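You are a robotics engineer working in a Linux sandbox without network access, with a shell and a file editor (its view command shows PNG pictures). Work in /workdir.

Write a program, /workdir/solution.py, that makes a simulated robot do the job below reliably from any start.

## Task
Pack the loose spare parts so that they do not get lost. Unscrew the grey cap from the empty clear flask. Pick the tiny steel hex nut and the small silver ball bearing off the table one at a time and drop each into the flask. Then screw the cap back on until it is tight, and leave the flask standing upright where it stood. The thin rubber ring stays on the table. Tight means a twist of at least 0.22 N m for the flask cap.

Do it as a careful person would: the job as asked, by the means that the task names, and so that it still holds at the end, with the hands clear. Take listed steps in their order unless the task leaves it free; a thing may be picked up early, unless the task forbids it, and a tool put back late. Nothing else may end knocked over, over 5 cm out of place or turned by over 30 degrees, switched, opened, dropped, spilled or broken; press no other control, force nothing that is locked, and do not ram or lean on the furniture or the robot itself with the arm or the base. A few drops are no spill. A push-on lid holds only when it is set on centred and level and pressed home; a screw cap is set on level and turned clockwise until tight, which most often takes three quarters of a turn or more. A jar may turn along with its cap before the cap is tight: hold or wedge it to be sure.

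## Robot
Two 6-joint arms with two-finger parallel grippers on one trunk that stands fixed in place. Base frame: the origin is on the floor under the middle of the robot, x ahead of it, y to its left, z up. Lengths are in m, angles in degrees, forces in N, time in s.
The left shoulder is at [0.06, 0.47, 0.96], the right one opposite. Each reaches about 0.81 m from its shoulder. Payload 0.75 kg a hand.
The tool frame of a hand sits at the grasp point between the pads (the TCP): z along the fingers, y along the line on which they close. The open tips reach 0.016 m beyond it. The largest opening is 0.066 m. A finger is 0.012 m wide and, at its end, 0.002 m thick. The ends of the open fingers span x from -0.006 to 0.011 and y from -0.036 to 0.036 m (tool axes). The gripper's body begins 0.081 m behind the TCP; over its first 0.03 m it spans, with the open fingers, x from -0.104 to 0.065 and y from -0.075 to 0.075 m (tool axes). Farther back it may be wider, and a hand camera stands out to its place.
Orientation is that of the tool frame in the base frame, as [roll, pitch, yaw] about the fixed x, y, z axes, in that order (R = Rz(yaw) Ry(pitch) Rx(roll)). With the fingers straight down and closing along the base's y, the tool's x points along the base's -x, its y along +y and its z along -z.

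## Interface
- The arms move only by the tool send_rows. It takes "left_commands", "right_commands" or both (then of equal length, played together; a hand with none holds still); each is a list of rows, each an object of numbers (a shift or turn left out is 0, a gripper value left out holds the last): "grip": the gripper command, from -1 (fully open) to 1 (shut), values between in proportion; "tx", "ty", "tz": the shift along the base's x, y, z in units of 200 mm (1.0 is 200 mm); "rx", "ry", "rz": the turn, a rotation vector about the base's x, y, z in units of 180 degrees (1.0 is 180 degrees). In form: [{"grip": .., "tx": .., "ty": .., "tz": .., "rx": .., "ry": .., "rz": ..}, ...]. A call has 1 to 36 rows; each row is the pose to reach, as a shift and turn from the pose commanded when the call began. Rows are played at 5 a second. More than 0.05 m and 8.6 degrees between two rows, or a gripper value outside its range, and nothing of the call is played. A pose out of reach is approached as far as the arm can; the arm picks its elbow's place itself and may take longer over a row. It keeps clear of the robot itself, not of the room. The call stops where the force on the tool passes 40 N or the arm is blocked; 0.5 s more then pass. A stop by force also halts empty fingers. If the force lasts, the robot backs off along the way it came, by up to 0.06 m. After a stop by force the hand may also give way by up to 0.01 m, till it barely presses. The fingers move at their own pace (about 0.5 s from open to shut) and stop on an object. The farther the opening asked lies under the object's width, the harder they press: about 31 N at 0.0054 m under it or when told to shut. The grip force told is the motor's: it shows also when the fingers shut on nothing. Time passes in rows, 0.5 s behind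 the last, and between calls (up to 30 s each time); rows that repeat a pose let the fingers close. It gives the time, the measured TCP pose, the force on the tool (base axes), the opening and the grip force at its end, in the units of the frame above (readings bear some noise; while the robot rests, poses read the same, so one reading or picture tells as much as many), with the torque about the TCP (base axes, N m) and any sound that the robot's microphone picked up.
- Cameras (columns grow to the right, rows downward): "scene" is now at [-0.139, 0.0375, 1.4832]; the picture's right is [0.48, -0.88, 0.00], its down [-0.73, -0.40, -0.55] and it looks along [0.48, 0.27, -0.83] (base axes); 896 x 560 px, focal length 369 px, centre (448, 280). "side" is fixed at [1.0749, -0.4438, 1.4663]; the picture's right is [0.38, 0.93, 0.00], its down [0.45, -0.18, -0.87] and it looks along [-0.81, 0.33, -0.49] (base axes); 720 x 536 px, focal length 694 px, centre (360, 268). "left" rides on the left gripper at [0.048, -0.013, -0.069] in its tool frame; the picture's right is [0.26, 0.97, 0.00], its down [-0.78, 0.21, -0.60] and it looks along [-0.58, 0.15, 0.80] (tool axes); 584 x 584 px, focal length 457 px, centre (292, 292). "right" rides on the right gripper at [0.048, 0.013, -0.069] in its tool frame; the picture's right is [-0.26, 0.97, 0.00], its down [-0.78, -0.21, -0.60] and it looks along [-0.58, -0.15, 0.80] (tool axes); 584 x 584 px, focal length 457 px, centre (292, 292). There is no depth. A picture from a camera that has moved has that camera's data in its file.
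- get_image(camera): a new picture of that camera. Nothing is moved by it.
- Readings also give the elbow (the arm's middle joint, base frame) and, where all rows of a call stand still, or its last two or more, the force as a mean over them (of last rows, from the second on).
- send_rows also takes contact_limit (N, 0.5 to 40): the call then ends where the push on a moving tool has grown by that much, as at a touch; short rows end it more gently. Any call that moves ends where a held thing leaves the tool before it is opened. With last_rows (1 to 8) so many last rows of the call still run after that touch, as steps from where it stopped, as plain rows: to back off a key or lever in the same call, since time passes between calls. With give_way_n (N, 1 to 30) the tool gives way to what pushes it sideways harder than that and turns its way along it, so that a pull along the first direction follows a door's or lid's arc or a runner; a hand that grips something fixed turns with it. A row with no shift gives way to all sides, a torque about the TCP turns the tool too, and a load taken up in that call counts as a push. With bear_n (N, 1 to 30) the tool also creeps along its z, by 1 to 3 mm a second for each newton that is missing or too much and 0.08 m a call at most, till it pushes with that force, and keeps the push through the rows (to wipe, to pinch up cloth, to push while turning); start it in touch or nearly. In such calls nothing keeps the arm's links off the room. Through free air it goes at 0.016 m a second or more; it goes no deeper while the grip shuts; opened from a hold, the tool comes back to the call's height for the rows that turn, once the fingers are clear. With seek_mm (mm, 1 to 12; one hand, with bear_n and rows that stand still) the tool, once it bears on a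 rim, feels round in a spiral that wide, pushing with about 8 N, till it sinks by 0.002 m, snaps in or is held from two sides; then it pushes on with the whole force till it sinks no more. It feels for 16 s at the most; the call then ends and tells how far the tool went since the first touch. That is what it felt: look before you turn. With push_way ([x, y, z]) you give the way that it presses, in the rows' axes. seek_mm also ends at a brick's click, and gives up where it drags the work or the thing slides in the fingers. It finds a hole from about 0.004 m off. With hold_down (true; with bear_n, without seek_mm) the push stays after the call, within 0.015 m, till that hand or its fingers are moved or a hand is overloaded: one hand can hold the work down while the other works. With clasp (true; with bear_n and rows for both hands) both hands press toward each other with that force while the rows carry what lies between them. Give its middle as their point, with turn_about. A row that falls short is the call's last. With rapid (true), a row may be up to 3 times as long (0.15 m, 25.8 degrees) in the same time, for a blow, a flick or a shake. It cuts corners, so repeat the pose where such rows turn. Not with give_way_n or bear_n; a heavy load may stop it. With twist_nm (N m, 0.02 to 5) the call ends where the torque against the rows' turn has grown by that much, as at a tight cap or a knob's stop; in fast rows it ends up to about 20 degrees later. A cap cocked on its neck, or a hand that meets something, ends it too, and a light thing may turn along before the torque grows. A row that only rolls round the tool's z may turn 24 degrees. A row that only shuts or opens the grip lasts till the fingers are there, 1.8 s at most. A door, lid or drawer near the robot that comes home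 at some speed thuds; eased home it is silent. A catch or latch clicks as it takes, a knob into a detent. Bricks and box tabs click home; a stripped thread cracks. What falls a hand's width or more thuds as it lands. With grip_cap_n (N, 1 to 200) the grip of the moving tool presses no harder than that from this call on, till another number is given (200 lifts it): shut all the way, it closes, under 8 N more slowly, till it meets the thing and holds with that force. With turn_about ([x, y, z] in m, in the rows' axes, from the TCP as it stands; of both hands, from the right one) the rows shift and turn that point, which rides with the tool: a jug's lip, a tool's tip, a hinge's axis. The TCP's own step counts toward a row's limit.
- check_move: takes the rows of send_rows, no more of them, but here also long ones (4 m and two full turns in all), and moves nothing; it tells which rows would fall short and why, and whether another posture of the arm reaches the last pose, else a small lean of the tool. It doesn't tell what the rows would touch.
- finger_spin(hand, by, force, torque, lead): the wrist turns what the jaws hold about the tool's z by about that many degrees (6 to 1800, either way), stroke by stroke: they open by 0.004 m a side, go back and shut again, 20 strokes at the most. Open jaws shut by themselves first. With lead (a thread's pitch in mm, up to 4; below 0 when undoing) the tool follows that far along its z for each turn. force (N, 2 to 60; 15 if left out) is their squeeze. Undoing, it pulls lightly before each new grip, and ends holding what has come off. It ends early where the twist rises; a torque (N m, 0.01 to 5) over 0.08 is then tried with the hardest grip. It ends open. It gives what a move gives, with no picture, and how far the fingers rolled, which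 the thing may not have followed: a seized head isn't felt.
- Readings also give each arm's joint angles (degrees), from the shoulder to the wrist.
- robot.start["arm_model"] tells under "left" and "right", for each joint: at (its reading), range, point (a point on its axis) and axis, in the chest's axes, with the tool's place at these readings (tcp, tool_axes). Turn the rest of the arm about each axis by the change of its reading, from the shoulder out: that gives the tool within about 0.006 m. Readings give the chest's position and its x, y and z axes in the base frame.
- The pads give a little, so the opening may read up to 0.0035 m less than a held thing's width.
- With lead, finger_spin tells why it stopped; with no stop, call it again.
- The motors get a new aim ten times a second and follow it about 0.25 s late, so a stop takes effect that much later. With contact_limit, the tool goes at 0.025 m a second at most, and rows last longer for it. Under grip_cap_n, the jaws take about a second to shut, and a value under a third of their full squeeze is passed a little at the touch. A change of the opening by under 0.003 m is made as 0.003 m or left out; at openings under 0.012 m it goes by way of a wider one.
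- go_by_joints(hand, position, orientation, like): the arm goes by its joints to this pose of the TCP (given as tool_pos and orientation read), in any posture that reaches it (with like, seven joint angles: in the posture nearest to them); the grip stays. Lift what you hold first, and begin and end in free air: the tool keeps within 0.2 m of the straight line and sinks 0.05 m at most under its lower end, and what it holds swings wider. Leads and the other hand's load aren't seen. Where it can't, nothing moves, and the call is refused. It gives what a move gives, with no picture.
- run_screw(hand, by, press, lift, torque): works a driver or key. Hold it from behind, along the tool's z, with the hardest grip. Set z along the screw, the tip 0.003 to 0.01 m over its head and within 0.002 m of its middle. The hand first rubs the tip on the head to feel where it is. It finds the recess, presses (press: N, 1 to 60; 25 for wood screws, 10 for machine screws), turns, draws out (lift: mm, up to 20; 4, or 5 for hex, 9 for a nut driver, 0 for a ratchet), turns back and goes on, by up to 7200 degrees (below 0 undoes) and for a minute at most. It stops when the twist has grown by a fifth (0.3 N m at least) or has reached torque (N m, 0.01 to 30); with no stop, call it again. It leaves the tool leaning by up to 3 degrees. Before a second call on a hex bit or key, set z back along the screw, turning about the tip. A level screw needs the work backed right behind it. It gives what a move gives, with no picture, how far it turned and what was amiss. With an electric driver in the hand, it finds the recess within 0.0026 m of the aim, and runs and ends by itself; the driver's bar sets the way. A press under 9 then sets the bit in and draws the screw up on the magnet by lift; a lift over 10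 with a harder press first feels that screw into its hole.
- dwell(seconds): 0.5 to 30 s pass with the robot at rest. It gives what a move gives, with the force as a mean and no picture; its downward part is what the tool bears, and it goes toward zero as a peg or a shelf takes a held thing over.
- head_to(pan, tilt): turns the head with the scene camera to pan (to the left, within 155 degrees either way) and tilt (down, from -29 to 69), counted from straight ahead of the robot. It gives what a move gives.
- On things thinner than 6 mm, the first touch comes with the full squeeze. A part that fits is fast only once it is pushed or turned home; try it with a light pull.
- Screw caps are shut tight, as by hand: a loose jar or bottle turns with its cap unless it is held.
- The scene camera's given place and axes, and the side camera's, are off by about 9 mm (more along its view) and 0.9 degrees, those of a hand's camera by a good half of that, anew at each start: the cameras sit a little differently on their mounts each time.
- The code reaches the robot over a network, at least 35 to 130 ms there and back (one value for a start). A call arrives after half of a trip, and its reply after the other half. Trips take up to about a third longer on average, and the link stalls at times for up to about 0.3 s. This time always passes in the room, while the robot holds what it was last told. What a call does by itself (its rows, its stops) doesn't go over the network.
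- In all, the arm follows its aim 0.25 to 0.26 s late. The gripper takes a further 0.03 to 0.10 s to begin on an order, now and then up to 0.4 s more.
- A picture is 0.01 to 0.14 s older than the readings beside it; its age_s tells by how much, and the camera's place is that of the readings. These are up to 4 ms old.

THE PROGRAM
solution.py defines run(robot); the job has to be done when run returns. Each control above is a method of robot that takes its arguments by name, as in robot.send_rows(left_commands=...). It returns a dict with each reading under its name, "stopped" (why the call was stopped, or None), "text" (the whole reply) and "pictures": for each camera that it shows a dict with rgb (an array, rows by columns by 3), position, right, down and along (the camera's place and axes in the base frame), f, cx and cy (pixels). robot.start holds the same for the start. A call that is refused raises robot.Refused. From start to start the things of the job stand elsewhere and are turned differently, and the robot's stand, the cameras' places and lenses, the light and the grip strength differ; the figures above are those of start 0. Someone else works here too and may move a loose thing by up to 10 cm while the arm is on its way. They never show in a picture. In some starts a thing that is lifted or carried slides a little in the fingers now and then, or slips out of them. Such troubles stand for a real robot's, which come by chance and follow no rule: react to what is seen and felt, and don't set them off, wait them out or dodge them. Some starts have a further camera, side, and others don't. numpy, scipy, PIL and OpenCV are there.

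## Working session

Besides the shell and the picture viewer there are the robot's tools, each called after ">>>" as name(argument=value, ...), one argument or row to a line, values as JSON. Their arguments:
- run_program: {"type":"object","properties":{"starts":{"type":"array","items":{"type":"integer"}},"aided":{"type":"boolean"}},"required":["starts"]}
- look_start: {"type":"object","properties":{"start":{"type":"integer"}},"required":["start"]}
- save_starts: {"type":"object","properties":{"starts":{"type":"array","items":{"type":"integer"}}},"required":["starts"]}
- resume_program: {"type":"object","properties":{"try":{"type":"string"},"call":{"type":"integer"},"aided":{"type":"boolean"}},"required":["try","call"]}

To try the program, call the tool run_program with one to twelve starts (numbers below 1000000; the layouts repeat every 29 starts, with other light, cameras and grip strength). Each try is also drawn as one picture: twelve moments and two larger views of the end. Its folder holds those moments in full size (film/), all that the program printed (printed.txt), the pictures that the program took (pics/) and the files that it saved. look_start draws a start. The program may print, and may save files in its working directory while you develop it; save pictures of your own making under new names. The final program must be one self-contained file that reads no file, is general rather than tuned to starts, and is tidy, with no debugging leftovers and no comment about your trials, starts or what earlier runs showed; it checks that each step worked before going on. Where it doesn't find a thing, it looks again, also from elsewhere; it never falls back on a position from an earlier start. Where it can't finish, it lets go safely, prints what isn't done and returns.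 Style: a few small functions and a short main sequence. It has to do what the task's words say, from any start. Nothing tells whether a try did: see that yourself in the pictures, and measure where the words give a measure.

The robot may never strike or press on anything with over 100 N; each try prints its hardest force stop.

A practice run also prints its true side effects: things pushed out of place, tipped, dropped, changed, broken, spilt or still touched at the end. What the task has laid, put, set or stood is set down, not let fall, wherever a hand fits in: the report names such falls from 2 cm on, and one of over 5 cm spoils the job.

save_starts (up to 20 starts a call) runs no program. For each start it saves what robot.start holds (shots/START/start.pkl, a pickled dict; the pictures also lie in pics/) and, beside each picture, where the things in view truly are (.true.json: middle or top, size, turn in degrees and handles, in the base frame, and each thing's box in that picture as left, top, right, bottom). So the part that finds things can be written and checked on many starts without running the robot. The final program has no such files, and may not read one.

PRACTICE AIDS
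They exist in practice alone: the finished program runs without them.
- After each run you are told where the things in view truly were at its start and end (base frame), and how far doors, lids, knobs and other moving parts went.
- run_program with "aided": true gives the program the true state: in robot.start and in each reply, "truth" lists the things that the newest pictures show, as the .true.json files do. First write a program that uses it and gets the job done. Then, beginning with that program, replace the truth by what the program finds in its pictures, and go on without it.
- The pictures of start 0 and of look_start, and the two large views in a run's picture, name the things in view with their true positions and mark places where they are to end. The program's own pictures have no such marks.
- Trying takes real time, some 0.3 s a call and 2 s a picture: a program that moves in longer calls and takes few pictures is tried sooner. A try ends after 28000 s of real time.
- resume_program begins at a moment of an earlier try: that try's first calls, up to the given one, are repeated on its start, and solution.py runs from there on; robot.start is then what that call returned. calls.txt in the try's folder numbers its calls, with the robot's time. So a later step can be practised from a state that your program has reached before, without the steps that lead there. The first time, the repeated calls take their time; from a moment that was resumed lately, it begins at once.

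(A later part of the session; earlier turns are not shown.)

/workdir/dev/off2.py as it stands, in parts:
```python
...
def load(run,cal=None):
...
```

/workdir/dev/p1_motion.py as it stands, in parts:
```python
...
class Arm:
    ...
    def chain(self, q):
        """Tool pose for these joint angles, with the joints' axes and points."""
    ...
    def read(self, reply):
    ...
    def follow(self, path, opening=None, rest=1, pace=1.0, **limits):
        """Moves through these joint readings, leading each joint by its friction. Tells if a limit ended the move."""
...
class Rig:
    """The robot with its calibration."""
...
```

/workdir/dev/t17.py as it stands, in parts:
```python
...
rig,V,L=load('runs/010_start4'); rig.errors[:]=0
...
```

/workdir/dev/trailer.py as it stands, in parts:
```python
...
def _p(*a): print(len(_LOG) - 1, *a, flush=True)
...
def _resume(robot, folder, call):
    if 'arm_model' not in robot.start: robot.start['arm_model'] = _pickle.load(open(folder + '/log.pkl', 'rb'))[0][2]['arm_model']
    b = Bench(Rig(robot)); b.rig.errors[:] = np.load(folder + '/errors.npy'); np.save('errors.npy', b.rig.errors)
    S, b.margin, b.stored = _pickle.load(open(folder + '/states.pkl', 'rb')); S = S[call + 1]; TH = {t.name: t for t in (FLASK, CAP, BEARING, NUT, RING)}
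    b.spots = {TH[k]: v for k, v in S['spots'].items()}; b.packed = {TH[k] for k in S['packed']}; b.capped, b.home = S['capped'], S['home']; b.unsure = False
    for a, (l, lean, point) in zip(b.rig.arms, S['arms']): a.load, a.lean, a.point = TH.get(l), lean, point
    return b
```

```bash
cd /workdir; cat dev/p4_bench.py
```

```text
# ---------------------------------------------------------------- the table and the ways over it

def outside(value, low, high=np.inf):
    return np.maximum(np.maximum(low - value, value - high), 0)


class Bench:
    """Where the things stand, and where the arms have room."""

    def __init__(self, rig):
        self.rig, self.spots, self.packed, self.home = rig, {}, set(), None
        self.capped, self.unsure, self.surveys = True, True, 0
        self.grid = Grid([0.55, 0, TABLE], 0.65, 0.005)
        self.margin = None   # distance from the edge of the bare top
        self.stored = np.ones(self.grid.points.shape[:2])   # and from the bins on it

    def survey(self):
        """Finds all things anew. The first survey also calibrates the arms and maps the table."""
        views, self.surveys = self.rig.survey(self.surveys), self.surveys + 1
        if self.margin is None:
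            calibrate(self.rig, views)
            bare, ahead = bare_table(views[0], self.grid), self.grid.points[..., 0]
            self.margin, self.stored = (cv2.distanceTransform(mask, cv2.DIST_L2, 5) * self.grid.step
                                        for mask in (bare, bare | (ahead < ahead[bare > 0].min() + 0.2)))
        self.find(views)
        self.unsure = False

    def find(self, views):
        grid = Grid([0.55, 0, TABLE], 0.42, 0.0012)
        allowed = self.grid.sample(cv2.dilate(self.margin, disc(9)), grid.points) > 0
        spot, score = search(views, CAP, Grid(grid.middle + UP * SEAT, 0.42, grid.step), allowed)
        self.spots, self.capped = {}, score > 0.5
        if self.capped:
            self.note(CAP, spot)
        for thing, least in (FLASK, 0.24), (CAP, 0.4), (BEARING, 0.42), (NUT, 0.13), (RING, 0.25):
            if thing not in self.spots and thing not in self.packed:
                spot, score = search(views, thing, grid, allowed)
                if score > least:
                    self.note(thing, spot)
                    allowed = allowed & (apart(grid.points, spot) > thing.width * (thing is BEARING) / 2)

    def note(self, thing, spot):
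        if self.capped and thing in (FLASK, CAP):
            self.spots[FLASK] = spot - UP * SEAT * (thing is CAP)
            self.spots[CAP] = self.spots[FLASK] + UP * SEAT
        else:
            self.spots[thing] = spot

    def spot(self, thing):
        """The middle of the thing's foot."""
        if thing not in self.spots:
            raise Trouble(f"the {thing.name} was not found")
        return self.spots[thing]

    def sight(self, arm, thing):
        """Measures a thing's place anew with the hand's camera."""
        view, grid = self.rig.look(arm), Grid(self.spot(thing), 0.06, 0.0008)
        spot, score = pinpoint(view, thing, search([view], thing, grid, apart(grid.points, grid.middle) < 0.018)[0])
        if score < (0.42 if thing is BEARING else 0.25):
            raise Trouble(f"the {thing.name} is not where it was")
        self.note(thing, spot)
        return view

    def clearance(self, arm, q, ignored=()):
        """The least gap between the arm and the things, the bins, the table or the other arm."""
        middles, radii = arm.spheres(q)
        other = self.rig.other(arm)
        others, sizes = other.spheres(other.q)
        over = middles[:, 2] - TABLE
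        gaps = [(np.linalg.norm(middles[:, None] - others, axis=2) - sizes).min(axis=1) + 0.02,
                np.hypot(self.grid.sample(self.stored, middles) + 0.01, outside(over, 0, 0.13)),
                np.where(radii > 0.025, over + 0.01, 1)]
        for thing, spot in self.spots.items():
            if thing not in ignored:
                gaps.append(np.hypot(outside(apart(middles, spot), 0, thing.width / 2), outside(middles[:, 2], 0, spot[2] + thing.height)))
        return (np.min(gaps, axis=0) - radii).min()

    def plan(self, thing, spot, arms, leans=LEANS, yaws=YAWS, backs=None, ignored=()):
        """The arm, lean and yaw that have the most room to take or leave the thing at this spot."""
        grasp, options = GRASPS[thing], []
        for arm, lean, yaw in itertools.product(arms, leans, yaws):
            if abs(yaw) * lean < 0.6:
                path = [arm.posture(spot + UP * grasp.height, grasp.point + UP * back, lean, yaw) for back in (*(backs or grasp.backs), -0.005)]
                if all(q is not None and q[2] > 0.6 for q in path):
                    room = min(0.03, *(self.clearance(arm, q, (thing, *ignored)) for q in path))
                    stretch = max(outside(q[2], 0.85) for q in path)
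                    if room > 0:
                        options.append((room - 0.012 * lean - 0.002 * abs(yaw) - 0.04 * stretch, arm, lean, yaw))
        if not options:
            raise Trouble(f"no hand has room for the {thing.name} at {np.round(spot, 2)}")
        return max(options, key=lambda option: option[0])[1:]

    def travel(self, arm, goal, opening=None):
        """Moves the arm to these joint readings, high over all things."""
        def raised(q):
            for _ in range(40):
                middles, radii = arm.spheres(q)
                if min(middles[:, 2] - radii) > TABLE + 0.22 and self.clearance(arm, q) > 0.03:
                    break
                q = q - [0, 0.015, 0, 0, 0, 0]
            return q
        arm.follow([*map(raised, np.linspace(arm.q, goal, 6)), goal], opening, rest=2)

    def crowding(self, thing, room):
        """For each grid point, by how much the thing would stand too near the table's edge or the other things."""
        near = [outside(apart(self.grid.points, spot), room if other is not RING else room / 2)
                for other, spot in self.spots.items() if other is not thing and not (self.capped and other is CAP)]
        return 5 * outside(self.margin, 0.07) + sum(near)

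    def station(self):
        """The arm that is to hold the flask, and a place where the other arm reaches its cap."""
        points, options = self.grid.points, []
        for holder in self.rig.arms:
            worker = self.rig.other(holder).shoulder
            cost = (apart(points, self.spot(FLASK)) + 2 * self.crowding(FLASK, 0.14)
                    + 9 * outside(apart(points, worker), 0.3, 0.47) + 5 * outside(apart(points, holder.shoulder), 0.52, 0.68))
            cost += 20 * sum(outside(apart(spot, holder.shoulder), 0.5, 0.76) for spot in (self.spot(FLASK), self.home) if spot is not None)
            cost += 0 if self.capped else 20 * outside(apart(self.spot(CAP), worker), 0, 0.55)
            options.append((cost.min(), holder, np.float64(points.reshape(-1, 3)[cost.argmin()])))
        return min(options, key=lambda option: option[0])[1:]

    def free_place(self, thing, arm):
        """A spot within easy reach of the arm, with room around it."""
        points, other = self.grid.points, self.rig.other(arm)
        cost = (0.3 * apart(points, arm.pose()[0]) + self.crowding(thing, 0.16) + outside(self.margin, 0.12)
                + 3 * outside(apart(points, arm.shoulder), 0.3, 0.46) + outside(apart(points, other.pose()[0]), 0.16))
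        return np.r_[points.reshape(-1, 3)[cost.argmin()][:2], self.spot(FLASK)[2]]
```

```bash
cd /workdir; cat dev/p5_job.py; cat dev/trailer.py; cat brief.sh build.sh
```

```text
# ---------------------------------------------------------------- handling

def pose_for(arm, target, point, lean, yaw):
    q = arm.posture(target, point, lean, yaw)
    if q is None:
        raise Trouble(f"the {arm.side} arm does not reach {np.round(target, 2)}")
    return q


def shift(arm, way, **options):
    arm.line(arm.pose()[0] + way, **options)


def holds(arm):
    return arm.load is not None and -0.007 < arm.width - arm.load.width < 0.003


def check_hold(arm):
    if not holds(arm):
        raise Trouble(f"the {arm.load.name} is not in the {arm.side} hand")


def close_on(bench, arm, thing, lean):
    for opening in thing.width + 0.003, thing.width - 0.003, 0:
        arm.grip(opening)
    p, rot = arm.pose()
    arm.load, arm.lean = thing, lean
    arm.point = rot.T @ (bench.spot(thing) + UP * GRASPS[thing].height - p) * [1, 0, 1]
    check_hold(arm)


def take(bench, thing, arm, lean, yaw):
    """Steers the hand to the thing by its camera and closes it. Leaning fingers reach a little further."""
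    grasp = GRASPS[thing]
    point = grasp.point + 0.004 * np.sin(lean) * np.array([np.cos(lean), 0, -np.sin(lean)])

    def goal(back):
        return pose_for(arm, bench.spot(thing) + UP * grasp.height, point + UP * back, lean, yaw)

    far, near = grasp.backs
    bench.travel(arm, goal(far), grasp.opening)
    view = bench.sight(arm, thing)
    if thing is NUT:
        with contextlib.suppress(Trouble):
            yaw = bench.plan(NUT, bench.spot(NUT), [arm], [lean], [yaw + askew(view, bench.spot(NUT), arm.pose()[1][:, 1])])[2]
    arm.line(*arm.pose(goal(near)), rest=2)
    bench.sight(arm, thing)
    arm.settle(*arm.pose(goal(near)), within=0.0015)
    arm.line(*arm.pose(goal(0)), step=0.006)
    if thing is CAP:
        arm.settle(*arm.pose(goal(0)))
    close_on(bench, arm, thing, lean)


def let_go(arm):
    """Opens the hand and backs it away along its fingers."""
    arm.grip(GRASPS[arm.load].opening if arm.load else max(arm.width, 0.02))
    arm.load = None
    p, rot = arm.pose()
    if p[2] < TABLE + 0.22:
        with contextlib.suppress(Trouble):
            shift(arm, -rot[:, 2] * (0.04 if rot[2, 2] < -0.3 else 0.06), rest=2)


def withdraw(bench, arm):
    let_go(arm)
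    bench.travel(arm, PARK, FULL_OPEN)


def put_down(bench, arm):
    """Sets what the hand holds on a free part of the table."""
    thing, spot = arm.load, bench.free_place(arm.load, arm)
    _, lean, yaw = bench.plan(thing, spot, [arm], [arm.lean])
    bench.travel(arm, pose_for(arm, spot + UP * 0.03, arm.point, lean, yaw))
    arm.line(*arm.pose(pose_for(arm, spot - UP * 0.003, arm.point, lean, yaw)), step=0.003, contact_limit=12)
    check_hold(arm)
    bench.note(thing, spot)


def carry(bench, holder, place):
    """Carries the flask low over the table and stands it on the place."""
    spot, grasp = np.r_[place[:2], bench.spot(FLASK)[2]], GRASPS[FLASK]

    def goal(rise):
        return holder.pose(pose_for(holder, spot + UP * (grasp.height + rise), holder.point, SIDEWAYS, 0))

    if apart(spot, bench.spot(FLASK)) > 0.008:
        shift(holder, UP * 0.016, step=0.005)
        holder.line(*goal(0.016))
        holder.line(*goal(-0.003), step=0.004)
        check_hold(holder)
        p, rot = holder.pose()
        bench.note(FLASK, np.r_[(p + rot @ holder.point)[:2], spot[2]])
        if p[2] > goal(0.005)[0][2]:   # it has slid down in the fingers
            holder.grip(FULL_OPEN)
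            take(bench, FLASK, holder, SIDEWAYS, 0)


def hold_flask(bench):
    """One arm takes the flask to where the other can work on it. Gives both arms."""
    holder, place = bench.station()
    take(bench, FLASK, holder, SIDEWAYS, 0)
    if bench.home is None:
        bench.home = bench.spot(FLASK)
    carry(bench, holder, place)
    return holder, bench.rig.other(holder)


def roll(arm, angle, **options):
    """Turns the hand about its fingers, as far as its range allows: an angle over 0 shuts a cap."""
    end = np.clip(arm.q[5] + angle * arm.sense, -STROKE, STROKE)
    return arm.follow([np.r_[arm.q[:5], end]], **options)


def regrip(arm, way):
    """Takes the cap anew, ready for a full stroke that way."""
    arm.grip(FULL_OPEN)
    roll(arm, -way * 2 * STROKE)
    arm.grip(0)
    check_hold(arm)


def unscrew(holder, worker):
    """Turns the cap until it comes up without the flask."""
    roll(worker, -0.7, pace=0.5)
    if worker.twist > FIRM:
        raise Trouble("the flask turns along with its cap")
    for _ in range(4):
        roll(worker, -2 * STROKE, pace=0.8)
        low, held = worker.pose()[0], holder.pose()[0]
        shift(worker, UP * 0.018, step=0.004)
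        if worker.pose()[0][2] > low[2] + 0.011 and holder.pose()[0][2] < held[2] + 0.002:
            return
        worker.line(low)
        regrip(worker, -1)
    raise Trouble("the cap does not come off")


def sight_held_cap(bench, arm):
    """Measures where the cap's foot is in the fingers, and the lean that levels it: it may have slid or swung."""
    view, (p, rot) = bench.rig.look(arm), arm.pose()
    view.hidden = []
    spot, score = max((pinpoint(view, CAP, p + rot @ arm.point - UP * slide) for slide in (0, 0.01)), key=lambda fit: fit[1])
    if score < 0.3:
        raise Trouble("the cap is askew in the fingers")
    grid, feet = Grid(spot, 0.035, 0.0003), spot + np.linspace(-0.006, 0.006, 41)[:, None] * rot[:, 0]
    foot = feet[grid.sample(likeness(view, CAP._replace(level=0), grid)[0], feet).argmax()]
    axis = rot.T @ (foot - spot - UP * CAP.height)
    arm.point, arm.lean = rot.T @ (foot - p), np.arctan2(axis[0], axis[2])


def seat_cap(bench, worker):
    """Lowers the cap over the flask's neck; where it meets the rim instead, lifts it and tries a little aside."""
    def goal(gap, aside=0):
        return pose_for(worker, bench.spot(FLASK) + UP * (RIM + gap) + aside, worker.point, worker.lean, WOUND)

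    def sinks(gap, aside):
        p, rot = worker.pose(goal(gap, aside))
        worker.line(p, rot, step=0.003)
        return worker.pose()[0][2] < p[2] + 0.005

    bench.travel(worker, goal(0.03))
    for aside in ASIDES:
        for gap in 0.015, 0.005:
            check_hold(worker)
            sight_held_cap(bench, worker)
            bench.sight(worker, FLASK)
            worker.line(*worker.pose(goal(gap, aside)), rest=2)
        worker.settle(*worker.pose(goal(0.004, aside)), within=0.0007)
        if sinks(-0.009, aside) and sinks(SEAT - RIM + 0.003, aside):
            return
        worker.line(*worker.pose(goal(0.02)), step=0.005, rest=2)
    raise Trouble("the cap does not go on the neck")


def tighten(worker):
    """Turns the cap briskly until it resists, then in nudges until it resists firmly."""
    shift(worker, -UP * 0.003)
    resists, firm = False, 0
    for _ in range(50):
        if worker.q[5] * worker.sense > STROKE - 0.05:
            regrip(worker, 1)
        if resists:
            roll(worker, 0.05)
            resists, firm = -worker.twist > 0.08, firm + 1 if -worker.twist > FIRM else 0
            if firm == 3 or -worker.twist > 1.5 * FIRM:
                return
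        else:
            resists = roll(worker, 0.9, pace=0.5, twist_nm=0.2) or -worker.twist > 0.13
    raise Trouble("the cap does not get tight")


# ---------------------------------------------------------------- the job

def open_flask(bench):
    if bench.capped:
        holder, worker = hold_flask(bench)
        take(bench, CAP, worker, 0, -WOUND)
        unscrew(holder, worker)
        bench.capped = False
        shift(worker, UP * 0.035, step=0.008)
        put_down(bench, worker)
        withdraw(bench, worker)
        withdraw(bench, holder)


def drop_in(bench, arm):
    """Lets the part in the hand fall into the flask's mouth. Tells whether it is then seen on the flask's floor."""
    part = arm.load
    _, lean, yaw = bench.plan(part, bench.spot(FLASK) + UP * (RIM + 0.02), [arm], LEANS[:-1], backs=[0.06], ignored=[FLASK])
    over = RIM + 0.007 + part.width / 2 * np.sin(abs(lean - arm.lean))

    def goal(height, back=0):
        return pose_for(arm, bench.spot(FLASK) + UP * height, arm.point + UP * back, lean, yaw)

    bench.travel(arm, goal(FLASK.level, 0.11))
    bench.sight(arm, FLASK)
    arm.line(*arm.pose(goal(FLASK.level, 0.08)), rest=2)
    before = bench.rig.look()
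    bench.sight(arm, FLASK)
    arm.line(*arm.pose(goal(over + 0.006)))
    arm.settle(*arm.pose(goal(over)))
    check_hold(arm)
    let_go(arm)
    return change(before, bench.rig.look(), bench.spot(FLASK)) > 0.1


def pack(bench, part):
    if bench.capped:
        raise Trouble("the flask is shut")
    if apart(bench.spot(part), bench.spot(FLASK)) > FLASK.width / 2:
        arm, lean, yaw = bench.plan(part, bench.spot(part), bench.rig.arms)
        take(bench, part, arm, lean, yaw)
        shift(arm, UP * 0.03, step=0.008)
        check_hold(arm)
        if not drop_in(bench, arm):
            raise Trouble(f"the {part.name} is not seen in the flask")
        bench.travel(arm, PARK, FULL_OPEN)
    bench.packed.add(part)
    del bench.spots[part]


def close_flask(bench):
    holder, worker = hold_flask(bench)
    if not bench.capped:
        take(bench, CAP, *bench.plan(CAP, bench.spot(CAP), [worker], [0]))
        shift(worker, UP * 0.03, step=0.008)
        seat_cap(bench, worker)
        bench.capped = True
        bench.note(FLASK, bench.spot(FLASK))
        let_go(worker)
    take(bench, CAP, worker, 0, WOUND)
    tighten(worker)
    withdraw(bench, worker)


def bring_home(bench):
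    """Stands the flask where it first stood, and sees that it stays there with the hand open."""
    holder = next((arm for arm in bench.rig.arms if arm.load is FLASK), None)
    if holder is None:
        holder = bench.station()[0]
        take(bench, FLASK, holder, SIDEWAYS, 0)
    carry(bench, holder, bench.home)
    let_go(holder)
    bench.sight(holder, FLASK)
    bench.travel(holder, PARK)
    if apart(bench.spot(FLASK), bench.home) > 0.02:
        raise Trouble("the flask is not at its place")


def recover(bench):
    """Sets down what the hands hold and parks the arms, the one that may hold the flask last."""
    for arm in sorted(bench.rig.arms, key=lambda arm: arm.load is FLASK):
        if holds(arm) and arm.load is not FLASK and not (arm.load is CAP and bench.capped):
            put_down(bench, arm)
        withdraw(bench, arm)


def attempt(bench, step, *things):
    """Does a step; when it goes wrong, clears the hands, looks at everything anew and tries again."""
    for _ in range(5):
        try:
            if bench.unsure:
                recover(bench)
                bench.survey()
            step(bench, *things)
            return True
        except Trouble as trouble:
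            print(f"{trouble}; looking again")
            bench.unsure = True
    return False


def run(robot):
    bench = Bench(Rig(robot))
    steps = {"unscrew the cap": [open_flask], "pack the nut": [pack, NUT], "pack the bearing": [pack, BEARING],
             "screw the cap on tight": [close_flask], "stand the flask at its place": [bring_home]}
    undone = [name for name, step in steps.items() if not attempt(bench, *step)]
    if bench.unsure:
        attempt(bench, recover)
    print("Not done: " + ", ".join(undone) if undone else "The job is done.")


# ======== development logging (not part of the final program)
import pickle as _pickle, traceback as _tb, time as _time
np.set_printoptions(precision=4, suppress=True, linewidth=200)
_LOG = []; _STATES = {}; _RUN = run; _T = {}; _B = []
_N = {'flask': 'water flask', 'cap': 'flask cap', 'bearing': 'small ball bearing', 'nut': 'steel nut', 'ring': 'o-ring'}
class _Log:
    def __init__(s, robot): s.r = robot; s.start = robot.start; s.Refused = robot.Refused; _LOG.append(('start', {}, robot.start))
    def __getattr__(s, n):
        f = getattr(s.r, n)
        def g(**k):
            o = f(**k); _LOG.append((n, k, o))
            _T.update({t['name']: t for t in o.get('truth', [])})
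            if _B: b = _B[0]; _STATES[len(_LOG) - 1] = dict(spots={t.name: p for t, p in b.spots.items()}, packed=[t.name for t in b.packed], capped=b.capped, home=b.home,
                arms=[(a.load and a.load.name, getattr(a, 'lean', 0), getattr(a, 'point', None)) for a in b.rig.arms])
            if o.get('stopped'): _p('  STOP', o['stopped'])
            if 'heard' in o.get('text', ''): _p('  ', o['text'][o['text'].index('heard'):][:60].split('\n')[0])
            return o
        return g
def _p(*a): print(len(_LOG) - 1, *a, flush=True)
def _true(thing):
    t = _T.get(_N[thing.name]); return None if t is None else np.r_[t['centre'][:2], t['foot_top_z'][0]]
def _off(thing, p):
    t = _true(thing); return '' if t is None else 'off %s tilt %s' % (((p - t) * 1e3).round(1), _T[_N[thing.name]]['tilt'])
def _arm(a): return '%s %s w %.4f F %s tw %.2f q7 %.0f' % (a.side[0], a.pose()[0], a.width, a.force, a.twist, np.degrees(a.q[5]))
def _wrap(owner, name, after=None, before=None):
    get = (lambda: owner[name]) if isinstance(owner, dict) else (lambda: getattr(owner, name))
    try: f = get()
    except (KeyError, AttributeError): return
    def g(*a, **k):
        if before: before(*a, **k)
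        r = f(*a, **k)
        if after: after(r, *a, **k)
        return r
    g.__name__ = name
    owner.__setitem__(name, g) if isinstance(owner, dict) else setattr(owner, name, g)
_G = globals()
_wrap(Bench, '__init__', lambda r, b, *a: _B.append(b))
_wrap(_G, 'calibrate', lambda r, rig, v: np.save('errors.npy', rig.errors))
_wrap(_G, 'search', lambda r, v, t, *a: len(v) > 1 and _p('search', t.name, r[0], '%.2f' % r[1], _off(t, r[0])))
_wrap(_G, 'pinpoint', lambda r, v, t, *a, **k: _p('  pin', v.arm.side[0], t.name, r[0], '%.2f' % r[1], _off(t, r[0])))
_wrap(_G, 'askew', lambda r, *a: _p('  askew %.0f' % np.degrees(r)))
_wrap(_G, 'change', lambda r, *a: _p('  change %.3f' % r))
_wrap(_G, 'sight_held_cap', lambda r, b, a: _p('  held', (a.point * 1e3).round(1), 'lean %.1f' % np.degrees(a.lean)))
_wrap(_G, 'tighten', lambda r, a: _p('  tight', _arm(a)))
_wrap(Bench, 'plan', lambda r, b, t, *a, **k: _p('plan', t.name, r[0].side, np.degrees(r[1:]).round()))
_wrap(Bench, 'station', lambda r, b: _p('station', r[0].side, r[1]))
_wrap(Arm, 'grip', lambda r, a, o: _p('  grip %.3f' % o, _arm(a)))
_wrap(Arm, 'line', lambda r, a, p, *x, **k: _p('  line', ((a.pose()[0] - p) * 1e3).round(1), _arm(a)))
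_wrap(Arm, 'settle', lambda r, a, p, *x, **k: _p('  settle', ((a.pose()[0] - p) * 1e3).round(1)))
_wrap(_G, 'roll', lambda r, a, *x, **k: _p('  roll', r, _arm(a)))
for _n in 'open_flask pack close_flask bring_home recover put_down carry withdraw'.split():
    _wrap(_G, _n, before=lambda *a, _n=_n, **k: _p('==' + _n, *[getattr(x, 'name', getattr(x, 'side', '')) for x in a[1:]]))
_wrap(Trouble, '__init__', lambda r, t, *a: _p('!! TROUBLE', *a))
def run(robot):
    try: (_G.get('_MAIN') or _RUN)(_Log(robot))
    except Exception: _tb.print_exc(file=__import__('sys').stdout)
    finally:
        _p('end; sim time', [o['time'] for n, k, o in _LOG if 'time' in o][-1], 'cpu %.0f' % _time.process_time())
        for n, k, o in _LOG:
            for c in o.get('pictures', {}).values(): c['rgb'] = cv2.imencode('.png', np.ascontiguousarray(c['rgb']))[1] if _G.get('_KEEP', 1) else None
        _pickle.dump(_LOG, open('log.pkl', 'wb'))
        if _B: _pickle.dump((_STATES, _B[0].margin, _B[0].stored), open('states.pkl', 'wb'))
def _resume(robot, folder, call):
    if 'arm_model' not in robot.start: robot.start['arm_model'] = _pickle.load(open(folder + '/log.pkl', 'rb'))[0][2]['arm_model']
    b = Bench(Rig(robot)); b.rig.errors[:] = np.load(folder + '/errors.npy'); np.save('errors.npy', b.rig.errors)
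    S, b.margin, b.stored = _pickle.load(open(folder + '/states.pkl', 'rb')); S = S[call + 1]; TH = {t.name: t for t in (FLASK, CAP, BEARING, NUT, RING)}
    b.spots = {TH[k]: v for k, v in S['spots'].items()}; b.packed = {TH[k] for k in S['packed']}; b.capped, b.home = S['capped'], S['home']; b.unsure = False
    for a, (l, lean, point) in zip(b.rig.arms, S['arms']): a.load, a.lean, a.point = TH.get(l), lean, point
    return b
#!/bin/sh
for r in "$@"; do echo "#### $r"; grep -E "TROUBLE|search|change|heard|STOP|==(open|pack|close|bring)|tight|Not done|job is|Error|Traceback|end;" runs/$r/printed.txt | grep -v "torque grew" | cut -c1-170; done
#!/bin/sh
# ./build.sh [final | extra.py]
cd /workdir
if [ "$1" = final ]; then cat dev/p[0-9]_*.py > solution.py; else cat dev/p[0-9]_*.py dev/trailer.py $1 > solution.py; fi
python3 -m py_compile solution.py && wc -l solution.py
```

```bash
cd /workdir; sed -n 1,400p runs/019_start21/printed.txt | cut -c1-200 | awk '$1>=70 && $1<=175' | head -120; cat dev/off2.py; cat dev/fr2.py | head -40
```

```text
70   line [0.4 0.1 4.4] r [ 0.4441 -0.2755  0.8241] w 0.0416 F [ 1.2  1.7 12.7] tw 0.03 q7 2
70 ==withdraw right
71   grip 0.066 r [ 0.4429 -0.2761  0.82  ] w 0.0656 F [3.  2.9 5.5] tw 0.06 q7 2
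72   line [-0.4 -1.4 -4.1] r [ 0.4425 -0.2774  0.8559] w 0.0656 F [ -2.1  -0.8 -10.2] tw -0.01 q7 2
73 ==withdraw left
74   grip 0.066 l [ 0.3801 -0.1287  0.8888] w 0.0659 F [ 1.5 -3.3  0.5] tw 0.05 q7 1
75   line [-0.8  0.8  0.5] l [ 0.3512 -0.0755  0.898 ] w 0.0659 F [  7.7 -14.6 -10.3] tw -0.03 q7 1
76 ==pack nut
76 plan nut right [20.  0.]
78   pin r nut [ 0.5642 -0.0664  0.8001] 0.67 off [-4.8 -3.4  0.1] tilt 0
78   askew 26
78 plan nut right [20. 26.]
79   line [ 0.9 -0.6  0.7] r [ 0.5622 -0.0731  0.8393] w 0.0297 F [-26.9 -17.9   0.8] tw -0.03 q7 -31
80   pin r nut [ 0.5636 -0.0663  0.8005] 0.48 off [-5.4 -3.3  0.5] tilt 0
84   settle [-0.2 -0.9 -0.9]
85   line [0.7 2.5 3.9] r [ 0.565  -0.0622  0.8194] w 0.0297 F [-5.6 -5.   5.9] tw -0.06 q7 -31
86   grip 0.014 r [ 0.5643 -0.0614  0.8194] w 0.0135 F [-25.9 -20.1   2.4] tw 0.02 q7 -30
87   grip 0.008 r [ 0.5645 -0.0612  0.8195] w 0.0100 F [-26.  -19.3   2.9] tw 0.04 q7 -30
88   grip 0.000 r [ 0.5646 -0.0603  0.8197] w 0.0092 F [-25.7 -19.3   2.6] tw -0.01 q7 -30
89   line [-0.6 -0.5 -5.3] r [ 0.5641 -0.0608  0.8444] w 0.0092 F [-3.2 -3.1 -8.4] tw 0.02 q7 -29
89 plan nut right [0. 0.]
90   STOP stopped in row 4 (right hand): the force on the tool passed its limit at 40 N (the readings are from after the stop); the commanded pose is now the measured one
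90 !! TROUBLE the right arm was stopped in row 4 (right hand): the force on the tool passed its limit at 40 N (the readings are from after the stop); the commanded pose is now the measured one
90 ==recover
90 ==withdraw left
91   grip 0.066 l [0.2714 0.4688 1.1453] w 0.0659 F [-2.3 -0.4 -3.5] tw 0.01 q7 -0
92 ==put_down right
92 plan nut right [20.  0.]
93   STOP stopped in row 3 (right hand): the force on the tool passed its limit at 40 N (the readings are from after the stop); the commanded pose is now the measured one
93 !! TROUBLE the right arm was stopped in row 3 (right hand): the force on the tool passed its limit at 40 N (the readings are from after the stop); the commanded pose is now the measured one
93 ==recover
93 ==withdraw left
94   grip 0.066 l [0.2776 0.4672 1.134 ] w 0.0659 F [-3.2  0.9 -2.6] tw 0.01 q7 0
95 ==put_down right
95 plan nut right [20.  0.]
96   STOP stopped in row 3 (right hand): the force on the tool passed its limit at 40 N (the readings are from after the stop); the commanded pose is now the measured one
96 !! TROUBLE the right arm was stopped in row 3 (right hand): the force on the tool passed its limit at 40 N (the readings are from after the stop); the commanded pose is now the measured one
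96 ==recover
96 ==withdraw left
97   grip 0.066 l [0.2758 0.467  1.1335] w 0.0659 F [-2.   0.1 -3.3] tw 0.03 q7 0
98 ==put_down right
98 plan nut right [20.  0.]
99   STOP stopped in row 3 (right hand): the force on the tool passed its limit at 40 N (the readings are from after the stop); the commanded pose is now the measured one
99 !! TROUBLE the right arm was stopped in row 3 (right hand): the force on the tool passed its limit at 40 N (the readings are from after the stop); the commanded pose is now the measured one
99 ==recover
99 ==withdraw left
100   grip 0.066 l [0.2757 0.4675 1.1335] w 0.0659 F [-2.   0.3 -2.8] tw -0.01 q7 0
101 ==put_down right
101 plan nut right [20.  0.]
102   STOP stopped in row 4 (right hand): the force on the tool passed its limit at 40 N (the readings are from after the stop); the commanded pose is now the measured one
102 !! TROUBLE the right arm was stopped in row 4 (right hand): the force on the tool passed its limit at 40 N (the readings are from after the stop); the commanded pose is now the measured one
102 ==recover
102 ==withdraw left
103   grip 0.066 l [0.2758 0.4675 1.1335] w 0.0659 F [-1.5  0.1 -3.3] tw 0.01 q7 0
104 ==put_down right
104 plan nut right [20.  0.]
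106   STOP stopped in row 3 (right hand): the force on the tool changed by as much as was asked; the commanded pose now lies on the row's line, as far along as the tool got
106   line [-1.6 -2.8  3.4] r [ 0.4738 -0.26    0.819 ] w 0.0092 F [-3.6 -1.   0.5] tw 0.02 q7 1
106 ==withdraw right
107   grip 0.030 r [ 0.4733 -0.259   0.8192] w 0.0302 F [-3.3 -0.8 -0.9] tw 0.10 q7 1
108   line [-0.9 -1.4 -3.1] r [ 0.4615 -0.2665  0.8542] w 0.0302 F [13.5  7.1 -6.4] tw 0.02 q7 0
145 search cap [ 0.3412 -0.1308  0.941 ] 0.26 off [-101.8  146.2  141. ] tilt 0
145 search flask [ 0.3772 -0.1272  0.8   ] 0.59 off [-7.8 -2.2  0. ] tilt 0
145 search cap [ 0.4348 -0.2796  0.8   ] 0.78 off [-8.2 -2.6  0. ] tilt 0
145 search bearing [0.3904 0.2448 0.8   ] 0.72 off [-2.6 -2.2  0. ] tilt 0
145 search nut [ 0.4684 -0.2616  0.8   ] 0.05 off [-7.6 -2.6  0. ] tilt 0
145 search ring [ 0.6244 -0.0744  0.8   ] 0.51 off [-5.6 -3.4  0. ] tilt 0
145 ==pack bearing
145 plan bearing left [0. 0.]
147   pin l bearing [0.3899 0.2441 0.7988] 0.70 off [-3.1 -2.9 -1.2] tilt 0
148   line [ 2.  -2.  -0.5] l [0.3965 0.2391 0.8382] w 0.0481 F [2.3 0.  6.1] tw -0.02 q7 2
149   pin l bearing [0.3903 0.2442 0.7984] 0.63 off [-2.7 -2.8 -1.6] tilt 0
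150   settle [-0.1  1.4 -1.8]
151   line [-0.   1.6  3.2] l [0.3949 0.2428 0.8165] w 0.0478 F [ 2.7 -0.8 19. ] tw -0.08 q7 2
152   STOP stopped in row 1 (left hand): the force on the tool passed its limit at 40 N (the readings are from after the stop); the commanded pose is now the measured one
152 !! TROUBLE the left arm was stopped in row 1 (left hand): the force on the tool passed its limit at 40 N (the readings are from after the stop); the commanded pose is now the measured one
152 ==recover
152 ==withdraw left
153   grip 0.036 l [0.3958 0.2438 0.8167] w 0.0359 F [-0.4 -1.1 -0.7] tw -0.00 q7 1
154   line [-2.2  1.6 -2.5] l [0.3939 0.2451 0.8542] w 0.0362 F [-0.1 -0.4 -9.5] tw 0.01 q7 1
155 ==withdraw right
156   grip 0.066 r [ 0.2634 -0.4732  1.1334] w 0.0659 F [-0.1  0.5 -1. ] tw -0.01 q7 0
import sys,pickle,types,glob,time; sys.path.insert(0,'/workdir'); from m import montage
exec(''.join(open(f).read() for f in sorted(glob.glob('/workdir/dev/p[0-9]_*.py'))))
np.set_printoptions(precision=4,suppress=True,linewidth=200)
NAMES={'flask':'water flask','cap':'flask cap','bearing':'small ball bearing','nut':'steel nut','ring':'o-ring'}
def load(run,cal=None):
    L=pickle.load(open(run+'/log.pkl','rb')); rig=Rig(types.SimpleNamespace(start=L[0][2])); A={a.side:a for a in rig.arms}
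    try: rig.errors[:]=np.load((cal or run)+'/errors.npy')
    except FileNotFoundError: pass
    V=[]
    for i,(n,k,o) in enumerate(L):
        if 'left_tool_pos' in o:
            for a in rig.arms: a.read(o)
        for c,p in o.get('pictures',{}).items():
            if p['rgb'].ndim<3: p['rgb']=cv2.imdecode(p['rgb'],1)
            v=View(p,A[c].errors if c in SIDES else rig.errors[24:],A.get(c)); v.cam=c; v.call=i; v.truth={t['name']:t for t in o.get('truth',[])}; V.append(v)
    return rig,V,L
import sys; sys.path.insert(0,'/workdir/dev')
from kin import *
np.set_printoptions(precision=2,suppress=True,linewidth=200)
for run in sys.argv[1:]:
  L=pickle.load(open(run+'/log.pkl','rb')); st=L[0][2]
  for s in ['left','right']:
    k=Kin(st,s); p,R=readpose(st,s); A=[];b=[];qp=readq(st,s);JJ=[]
    for n,a,o in L[1:]:
        if n=='send_rows' and s+'_commands' in a:
            r=a[s+'_commands'][-1]; p=p+.2*np.array([r['tx'],r['ty'],r['tz']]); R=rv(np.pi*np.array([r['rx'],r['ry'],r['rz']]))@R
            q=readq(o,s); pm,Rm=readpose(o,s); q,_=k.ik(pm,Rm,q); qc,_=k.ik(p,R,q); pp,_,J,Ax,Pt=k.fk(q,True); Ji=np.linalg.inv(J)
            com=[None]+[(pp+Pt[4])/2]*5
            dq=np.degrees(q-qp);qp=q
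            for j in range(6):
                if abs(dq[j])>2:
                    tg=0 if j in(0,5) else -np.cross(Ax[j],com[j]-Pt[j])[2]
                    row=np.zeros(6+18); row[:6]=np.degrees(np.r_[Ji[j,:3],Ji[j,3:]@R])*1e-3; row[6+j]=np.sign(dq[j]); row[12+j]=tg; row[18+j]=np.sign(dq[j])*abs(tg)
                    A.append(row); b.append(np.degrees(qc-q)[j]);JJ.append(j)
    A=np.array(A);b=np.array(b);JJ=np.array(JJ); x=np.linalg.solve(A.T@A+1e-4*np.eye(24),A.T@b); r=A@x-b
    print(run,s,'eps',x[:6],'\n  b',x[6:12],'g',x[12:18],'bg',x[18:],'res',np.array([r[JJ==j].std() for j in range(6)]))
```

```bash
cd /workdir; cat > dev/t23.py <<'E'
exec(open('dev/off2.py').read())
run,side,a,b=sys.argv[1],sys.argv[2],int(sys.argv[3]),int(sys.argv[4])
L=pickle.load(open('runs/'+run+'/log.pkl','rb')); rig=Rig(types.SimpleNamespace(start=L[0][2])); arm=rig.arms[side=='right']
np.set_printoptions(precision=1,suppress=True,linewidth=200)
qp=None
for i,(n,k,o) in enumerate(L):
    if 'left_tool_pos' not in o: continue
    arm.read(o)
    if a<=i<=b and side+'_commands' in k:
        p,rot,axes,points=arm.chain(arm.q); J=np.hstack([np.cross(axes,p-points),axes]).T
        tau=J.T@np.r_[o[side+'_wrist_force'],o[side+'_wrist_torque']]
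        print(i,'rows',len(k[side+'_commands']),'q',np.degrees(arm.q),'dq',np.degrees(arm.q-qp),'tau',tau,'|F| %.0f'%np.linalg.norm(arm.force),'STOP' if o['stopped'] else '')
    qp=arm.q
E
python3 dev/t23.py 019_start21 right 76 110;  python3 dev/t23.py 019_start21 left 146 156; python3 - <<'E'
import pickle
L=pickle.load(open('/workdir/runs/019_start21/log.pkl','rb'))
print(L[90][2]['text']); 
for r in L[90][1]['right_commands'][:8]: print({k:round(v,3) for k,v in r.items()})
print(L[152][2]['text'])
E
```

```text
77 rows 22 q [39.4 40.2 56.   0.3 61.1  2.5] dq [ 39.7  66.3 -44.4   0.3 -43.6   2.9] tau [-0.4  2.8  6.5 -0.   4.5  0. ] |F| 25 
79 rows 11 q [ 35.5  57.   42.1  11.4  61.5 -30.8] dq [ -3.9  16.7 -13.9  11.1   0.5 -33.2] tau [ 1.7  3.   6.9 -0.1  5.7 -0. ] |F| 32 
81 rows 1 q [ 35.7  57.1  41.6  11.1  61.7 -30.4] dq [ 0.2  0.1 -0.5 -0.3  0.2  0.4] tau [ 0.4  3.6  7.5 -0.3  6.   0. ] |F| 34 
82 rows 1 q [ 35.9  57.2  41.8  11.   61.8 -30.6] dq [ 0.2  0.1  0.2 -0.1  0.1 -0.2] tau [ 0.   2.9  6.3 -0.4  5.1  0. ] |F| 29 
83 rows 1 q [ 35.8  57.4  41.5  11.2  61.8 -30.8] dq [-0.1  0.2 -0.3  0.2  0.  -0.2] tau [ 0.1 -3.9 -4.1  0.2 -2.2 -0.1] |F| 13 
84 rows 1 q [ 35.6  57.3  41.5  11.2  62.5 -30.9] dq [-0.2 -0.1 -0.  -0.   0.7 -0.1] tau [ 1.5  4.2  6.9 -0.1  5.2 -0. ] |F| 29 
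85 rows 6 q [ 36.2  60.5  39.1  11.6  60.1 -30.6] dq [ 0.5  3.2 -2.4  0.4 -2.4  0.3] tau [-0.1 -2.4  0.  -0.   1.5 -0.1] |F| 10 
86 rows 5 q [ 36.3  60.7  38.8  11.6  60.4 -30.4] dq [ 0.1  0.1 -0.3 -0.   0.3  0.1] tau [ 0.5  2.6  6.4 -0.2  5.6  0. ] |F| 33 
87 rows 5 q [ 36.3  61.   38.2  11.6  60.9 -30.4] dq [-0.   0.3 -0.6  0.   0.5  0.1] tau [ 0.9  2.3  6.1 -0.   5.5  0. ] |F| 33 
88 rows 5 q [ 36.3  61.2  37.7  11.6  61.1 -30.3] dq [ 0.   0.2 -0.5  0.   0.2  0.1] tau [ 0.9  2.4  6.1 -0.1  5.5 -0. ] |F| 32 
89 rows 5 q [ 36.3  60.3  34.7  11.3  65.5 -29.4] dq [-0.  -0.9 -3.  -0.3  4.4  0.9] tau [-0.3  5.6  3.6 -0.3  1.   0. ] |F| 10 
90 rows 19 q [ 36.2  51.8  35.7  11.3  65.1 -29.7] dq [-0.1 -8.5  1.  -0.  -0.4 -0.3] tau [1.7 4.1 7.6 0.1 6.5 0. ] |F| 36 STOP
93 rows 22 q [ 36.2  50.2  35.6  11.2  65.3 -29.8] dq [-0.1 -1.8  0.3  0.1  0.1 -0.2] tau [ 1.5  4.2  7.5 -0.   6.4 -0. ] |F| 36 STOP
96 rows 21 q [ 36.2  48.5  36.   11.4  65.2 -30. ] dq [-0.1 -1.8  0.7  0.2 -0.3 -0.2] tau [ 1.7  5.5  8.3 -0.1  6.6 -0. ] |F| 36 STOP
99 rows 21 q [ 36.2  47.5  35.9  11.3  65.4 -30. ] dq [ 0.  -1.2  0.1 -0.2  0.2  0.1] tau [-0.5 -1.8 -0.8  0.   0.1  0. ] |F| 3 STOP
102 rows 21 q [ 36.2  44.   36.9  11.4  64.9 -29.9] dq [-0.  -3.4  0.8  0.1 -0.3  0. ] tau [ 1.5  4.4  7.7 -0.1  6.4 -0. ] |F| 35 STOP
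105 rows 20 q [ 26.9  22.8 107.3   1.9  28.8   0.5] dq [ -9.3 -21.5  70.8  -9.4 -36.3  30.4] tau [ 0.1 -0.4  2.8  0.1  1.5  0.1] |F| 11 
106 rows 7 q [ 26.9  24.5 107.3   1.9  27.7   0.5] dq [-0.   1.8  0.  -0.1 -1.1  0.1] tau [ 0.3 -0.1  0.9  0.1  0.3  0. ] |F| 4 STOP
107 rows 5 q [ 27.   24.5 107.2   2.   27.9   0.5] dq [ 0.1  0.  -0.1  0.1  0.2 -0. ] tau [0.3 0.6 1.3 0.2 0.4 0.1] |F| 4 
108 rows 6 q [ 26.7  18.4 108.9   2.2  32.6   0.1] dq [-0.3 -6.1  1.7  0.2  4.7 -0.4] tau [ 0.   1.  -4.   0.1 -2.8  0. ] |F| 17 
109 rows 20 q [ -0.3 -26.  100.8  -0.1 105.    0.4] dq [-27.  -44.4  -8.1  -2.3  72.4   0.2] tau [ 0.2  1.8  2.2  0.2 -0.6  0. ] |F| 10 
146 rows 16 q [34.  13.9 96.5 -0.4 69.5  1.7] dq [ 34.5  40.1  -4.   -0.3 -35.5   1.8] tau [-0.1  0.8  4.6  0.   2.6 -0. ] |F| 15 
148 rows 10 q [ 34.2  22.2 104.2  -0.5  53.6   1.6] dq [  0.2   8.3   7.7  -0.1 -15.9  -0. ] tau [-0.5 -2.4 -1.8 -0.2 -0.   0. ] |F| 7 
150 rows 1 q [ 33.9  22.2 104.6  -0.4  53.8   1.1] dq [-0.3 -0.   0.4  0.1  0.2 -0.5] tau [ 0.5 -2.  -2.1  0.1 -0.9 -0. ] |F| 4 
151 rows 5 q [ 33.9  24.7 105.3  -0.5  50.9   1.7] dq [ 0.   2.4  0.7 -0.1 -2.9  0.5] tau [-0.4 -7.6 -4.9 -0.2  0.   0.1] |F| 19 
152 rows 5 q [ 33.7  24.6 105.4  -0.4  50.7   1.4] dq [-0.2 -0.1  0.1  0.1 -0.2 -0.2] tau [ 0.2 -0.3 -0.2  0.  -0.2  0. ] |F| 1 STOP
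153 rows 5 q [ 33.7  24.6 105.4  -0.4  50.7   1.4] dq [ 0. -0.  0.  0. -0.  0.] tau [ 0.5  0.1 -0.1  0.2 -0.2  0. ] |F| 1 
154 rows 6 q [ 33.7  20.3 103.7  -0.4  57.2   1.4] dq [ 0.  -4.3 -1.7 -0.1  6.6 -0.1] tau [ 0.2  3.5  1.9  0.  -0.4 -0. ] |F| 10 
155 rows 18 q [  0.3 -25.  100.   -0.1 104.9   0.1] dq [-33.4 -45.3  -3.7   0.3  47.6  -1.3] tau [ 0.3  1.6  1.3  0.2 -0.9  0. ] |F| 8 
time: 187.7
left_tool_pos: [0.2732, 0.4713, 1.1459]
left_orientation: [180.0, 1.5, -179.9]
left_wrist_force: [-2.6, -0.2, -3.6]
left_wrist_torque: [-0.05, -0.23, -0.02]
left_grip_width: 0.0659
left_grasp_force: 0.1
left_joint angles: [-0.3, -26.0, 0.0, 98.6, 0.0, 106.0, -0.2]
left_elbow: [-0.0182, 0.4698, 1.2561]
right_tool_pos: [0.575, -0.0487, 0.9385]
right_orientation: [-176.4, 29.4, -115.4]
right_wrist_force: [-29.3, -20.6, -5.6]
right_wrist_torque: [0.32, -0.21, -0.06]
right_grip_width: 0.0092
right_grasp_force: 26.6
right_joint angles: [36.3, 51.8, 0.0, 35.5, 11.2, 65.2, -29.6]
right_elbow: [0.2799, -0.309, 1.099]
right joints allow a turn about the tool's z of: [200.0, -140.0]
chest position: [-0.0, 0.0001, 0.96]
chest axes: [[1.0, 0.0, 0.0], [0.0, 1.0, 0.0], [0.0, 0.0, 1.0]]
head pan, tilt: [0.0, 45.0]
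stops so far: 1, the hardest at 40 N
stopped in row 4 (right hand): the force on the tool passed its limit at 40 N (the readings are from after the stop); the commanded pose is now the measured one
{'tx': 0.011, 'ty': 0.008, 'tz': 0.174, 'rx': 0.01, 'ry': -0.013, 'rz': 0.0}
{'tx': 0.016, 'ty': 0.011, 'tz': 0.349, 'rx': 0.02, 'ry': -0.027, 'rz': 0.0}
{'tx': 0.012, 'ty': 0.009, 'tz': 0.523, 'rx': 0.03, 'ry': -0.04, 'rz': 0.0}
{'tx': 0.002, 'ty': 0.001, 'tz': 0.698, 'rx': 0.039, 'ry': -0.054, 'rz': 0.0}
{'tx': -0.016, 'ty': -0.012, 'tz': 0.871, 'rx': 0.049, 'ry': -0.067, 'rz': 0.0}
{'tx': -0.042, 'ty': -0.031, 'tz': 1.043, 'rx': 0.059, 'ry': -0.081, 'rz': 0.0}
{'tx': -0.135, 'ty': -0.031, 'tz': 1.001, 'rx': 0.046, 'ry': -0.058, 'rz': -0.005}
{'tx': -0.229, 'ty': -0.038, 'tz': 0.963, 'rx': 0.032, 'ry': -0.036, 'rz': -0.012}
time: 300.0
left_tool_pos: [0.399, 0.2456, 0.8156]
left_orientation: [179.7, -0.6, 147.6]
left_wrist_force: [-0.5, -0.2, 0.1]
left_mean force: [3.04, -1.31, 19.75]
left_wrist_torque: [-0.12, -0.27, 0.01]
left_grip_width: 0.0359
left_grasp_force: 0.1
left_joint angles: [33.7, 24.6, 0.0, 105.4, -0.4, 50.7, 1.4]
left_elbow: [0.2091, 0.3708, 1.2079]
right_tool_pos: [0.2723, -0.4706, 1.133]
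right_orientation: [-179.7, 0.2, 179.6]
right_wrist_force: [-2.7, -0.6, -3.6]
right_mean force: [5.27, 0.07, 2.67]
right_wrist_torque: [0.01, -0.32, 0.09]
right_grip_width: 0.0659
right_grasp_force: 0.1
right_joint angles: [0.0, -26.1, 0.0, 101.2, -0.3, 104.7, 0.3]
right_elbow: [-0.0181, -0.4701, 1.2559]
left joints allow a turn about the tool's z of: [170.0, -170.0]
chest position: [-0.0001, 0.0001, 0.96]
chest axes: [[1.0, 0.0, 0.0001], [0.0, 1.0, 0.0], [-0.0001, 0.0, 1.0]]
head pan, tilt: [-8.9, 45.0]
stops so far: 6, the hardest at 40 N
stopped in row 1 (left hand): the force on the tool passed its limit at 40 N (the readings are from after the stop); the commanded pose is now the measured one
```

```bash
cd /workdir; cat > dev/x1.py <<'E'
def _MAIN(robot):
    b=_resume(robot,'/workdir/runs/019_start21',89); arm=b.rig.arms[1]; q0=arm.q.copy()
    def go(name,path,**k):
        try: arm.follow(path,**k); _p(name,'ok',np.degrees(arm.q).round(1),arm.force)
        except Trouble as t: _p(name,'STOP',np.degrees(arm.q).round(1),arm.force)
    for pace in (0.25,0.5,1):
        go('up2 %g'%pace,[q0-[0,.25,0,0,0,0]],pace=pace)
        go('down %g'%pace,[q0],pace=pace)
    for pace in (0.25,0.5,1):
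        go('upbend %g'%pace,[q0+[0,-.35,.25,0,.1,0]],pace=pace)
        go('down %g'%pace,[q0],pace=pace)
E
sed -i 's/^def _MAIN/_KEEP=0\ndef _MAIN/' dev/x1.py; ./build.sh dev/x1.py; cat dev/t17.py
```

```text
1017 solution.py
from off2 import *
import json
rig,V,L=load('runs/010_start4'); rig.errors[:]=0
for a in rig.arms: a.q=PARK
for s in range(29):
    T={}
    for f in glob.glob(f'shots/{s}/pics/*.true.json'): T.update({t['name']:t for t in json.load(open(f))['things']})
    b=Bench(rig); P=b.grid.points
    bins=[t for k,t in T.items() if 'bin' in k]
    F=np.array(T['water flask']['centre'])
    bx,by=(bins[0]['centre'][:2] if bins else (.8,.25)); front=bx-.55
    bare=np.uint8((P[...,0]>front)&(P[...,0]<front+.7)&(abs(P[...,1]-(by-.2))<.44)&~((P[...,0]>bx-.12)&(P[...,1]>by-.09)))
    b.margin,b.stored=(cv2.distanceTransform(m,cv2.DIST_L2,5)*.005 for m in(bare,bare|(P[...,0]<front+.2)))
    for th in FLASK,BEARING,NUT,RING:
        if NAMES[th.name] in T: b.note(th,np.r_[T[NAMES[th.name]]['centre'][:2],.8])
    h,place=b.station(); w=rig.other(h); out=[s,F[:2],h.side[0],'d %.2f'%apart(F,h.shoulder),place[:2],'carry %.2f dh %.2f dw %.2f'%(apart(F,place),apart(place,h.shoulder),apart(place,w.shoulder))]
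    b.note(FLASK,place); b.capped=False; q=h.q; h.q=h.posture(place+UP*.087,np.zeros(3),SIDEWAYS,0); w.q=w.posture(place+UP*.2,np.zeros(3),0,0); c=b.free_place(CAP,w); b.note(CAP,c)
    try:
        r=b.plan(CAP,c,[w],[0]); out+=['cap',c[:2],np.degrees(r[2]).round()]; h.q=w.q=PARK
        for th in NUT,BEARING:
            if th not in b.spots: continue
            a,l,y=b.plan(th,b.spots[th],rig.arms); _,l2,y2=b.plan(th,place+UP*.194,[a],LEANS[:-1],backs=[.06],ignored=[FLASK]); el=[a.posture(p,GRASPS[th].point+UP*k,*z) for p,k,z in((b.spots[th],0,(l,y)),(place+UP*.19,0,(l2,y2)),(place+UP*.14,.11,(l2,y2)))]
            out+=[th.name[0],a.side[0],np.degrees([l,y,l2,y2]).round(),[None if q is None else int(np.degrees(q[2])) for q in el],'%.3f'%b.clearance(a,a.posture(b.spots[th],GRASPS[th].point,l,y),[th])]
    except Trouble as e: out.append(e)
    h.q=w.q=PARK; print(*out,flush=True)
```

>>> resume_program(
  try="019_start21",
  call=89,
  aided=true,
)

```text
start 21: the program ran to its end; ended at 218 s after 12 calls; force stops 2, the hardest at 40 N; side effects: water flask was pushed out of place; ledge nut is still touched; picture: runs/020_start21/film.png
truly, at the start (base frame, m): water flask middle [0.468, 0.218, 0.887], turned 92.0 degrees; small ball bearing middle [0.393, 0.247, 0.804], turned 93.0 degrees; steel nut middle [0.569, -0.063, 0.802], turned -114.0 degrees; flask cap middle [0.468, 0.218, 0.959], turned 92.0 degrees
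truly, at the end (base frame, m): water flask middle [0.385, -0.125, 0.887], turned 62.0 degrees; small ball bearing middle [0.393, 0.247, 0.804], turned 93.0 degrees; steel nut middle [0.565, -0.06, 0.828], turned -114.0 degrees; o-ring middle [0.63, -0.071, 0.801], turned -90.0 degrees; flask cap middle [0.452, -0.272, 0.818], turned -154.0 degrees; parts bin middle [0.855, 0.205, 0.863], turned -90.0 degrees
1 up2 0.25 ok [ 36.3  46.8  29.9  11.2  67.8 -29.3] [ 8.1  7.  -3. ]
2 down 0.25 ok [ 36.3  60.8  34.2  11.1  65.7 -28.9] [-31.1 -21.3  -1.5]
3   STOP stopped in row 6 (right hand): the force on the tool passed its limit at 40 N (the readings are from after the stop); the commanded pose is now the measured one
3 !! TROUBLE the right arm was stopped in row 6 (right hand): the force on the tool passed its limit at 40 N (the readings are from after the stop); the commanded pose is now the measured one
3 up2 0.5 STOP [ 36.4  54.9  34.8  10.9  65.1 -28.9] [-15.9 -12.6  -0.8]
4 down 0.5 ok [ 36.1  63.   31.5  11.4  67.3 -29.1] [-5.7 -3.9  3.7]
5   STOP stopped in row 3 (right hand): the force on the tool passed its limit at 40 N (the readings are from after the stop); the commanded pose is now the measured one
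5 !! TROUBLE the right arm was stopped in row 3 (right hand): the force on the tool passed its limit at 40 N (the readings are from after the stop); the commanded pose is now the measured one
5 up2 1 STOP [ 36.1  61.5  33.7  11.3  66.4 -29.3] [-28.9 -21.3  -0.5]
6 down 1 ok [ 36.3  61.8  33.7  11.2  66.  -29.2] [ 7.   5.9 -4.7]
7 upbend 0.25 ok [ 36.3  39.7  50.3  11.1  70.9 -29.5] [26.9 20.8  5.6]
8 down 0.25 ok [ 36.1  59.4  36.6  11.9  64.5 -29.6] [-24.  -17.5   1.5]
9 upbend 0.5 ok [ 36.2  40.7  48.   11.3  71.2 -29.1] [26.4 19.   3.8]
10 down 0.5 ok [ 36.3  59.8  35.4  11.1  64.8 -29.8] [-29.2 -21.3  -0.5]
11 upbend 1 ok [ 36.1  40.6  48.4  11.3  71.3 -29.2] [26.6 20.6  2.4]
12 down 1 ok [ 36.4  60.   35.2  11.6  65.2 -29.7] [-26.7 -19.    1.3]
12 end; sim time 217.7 cpu 0
```

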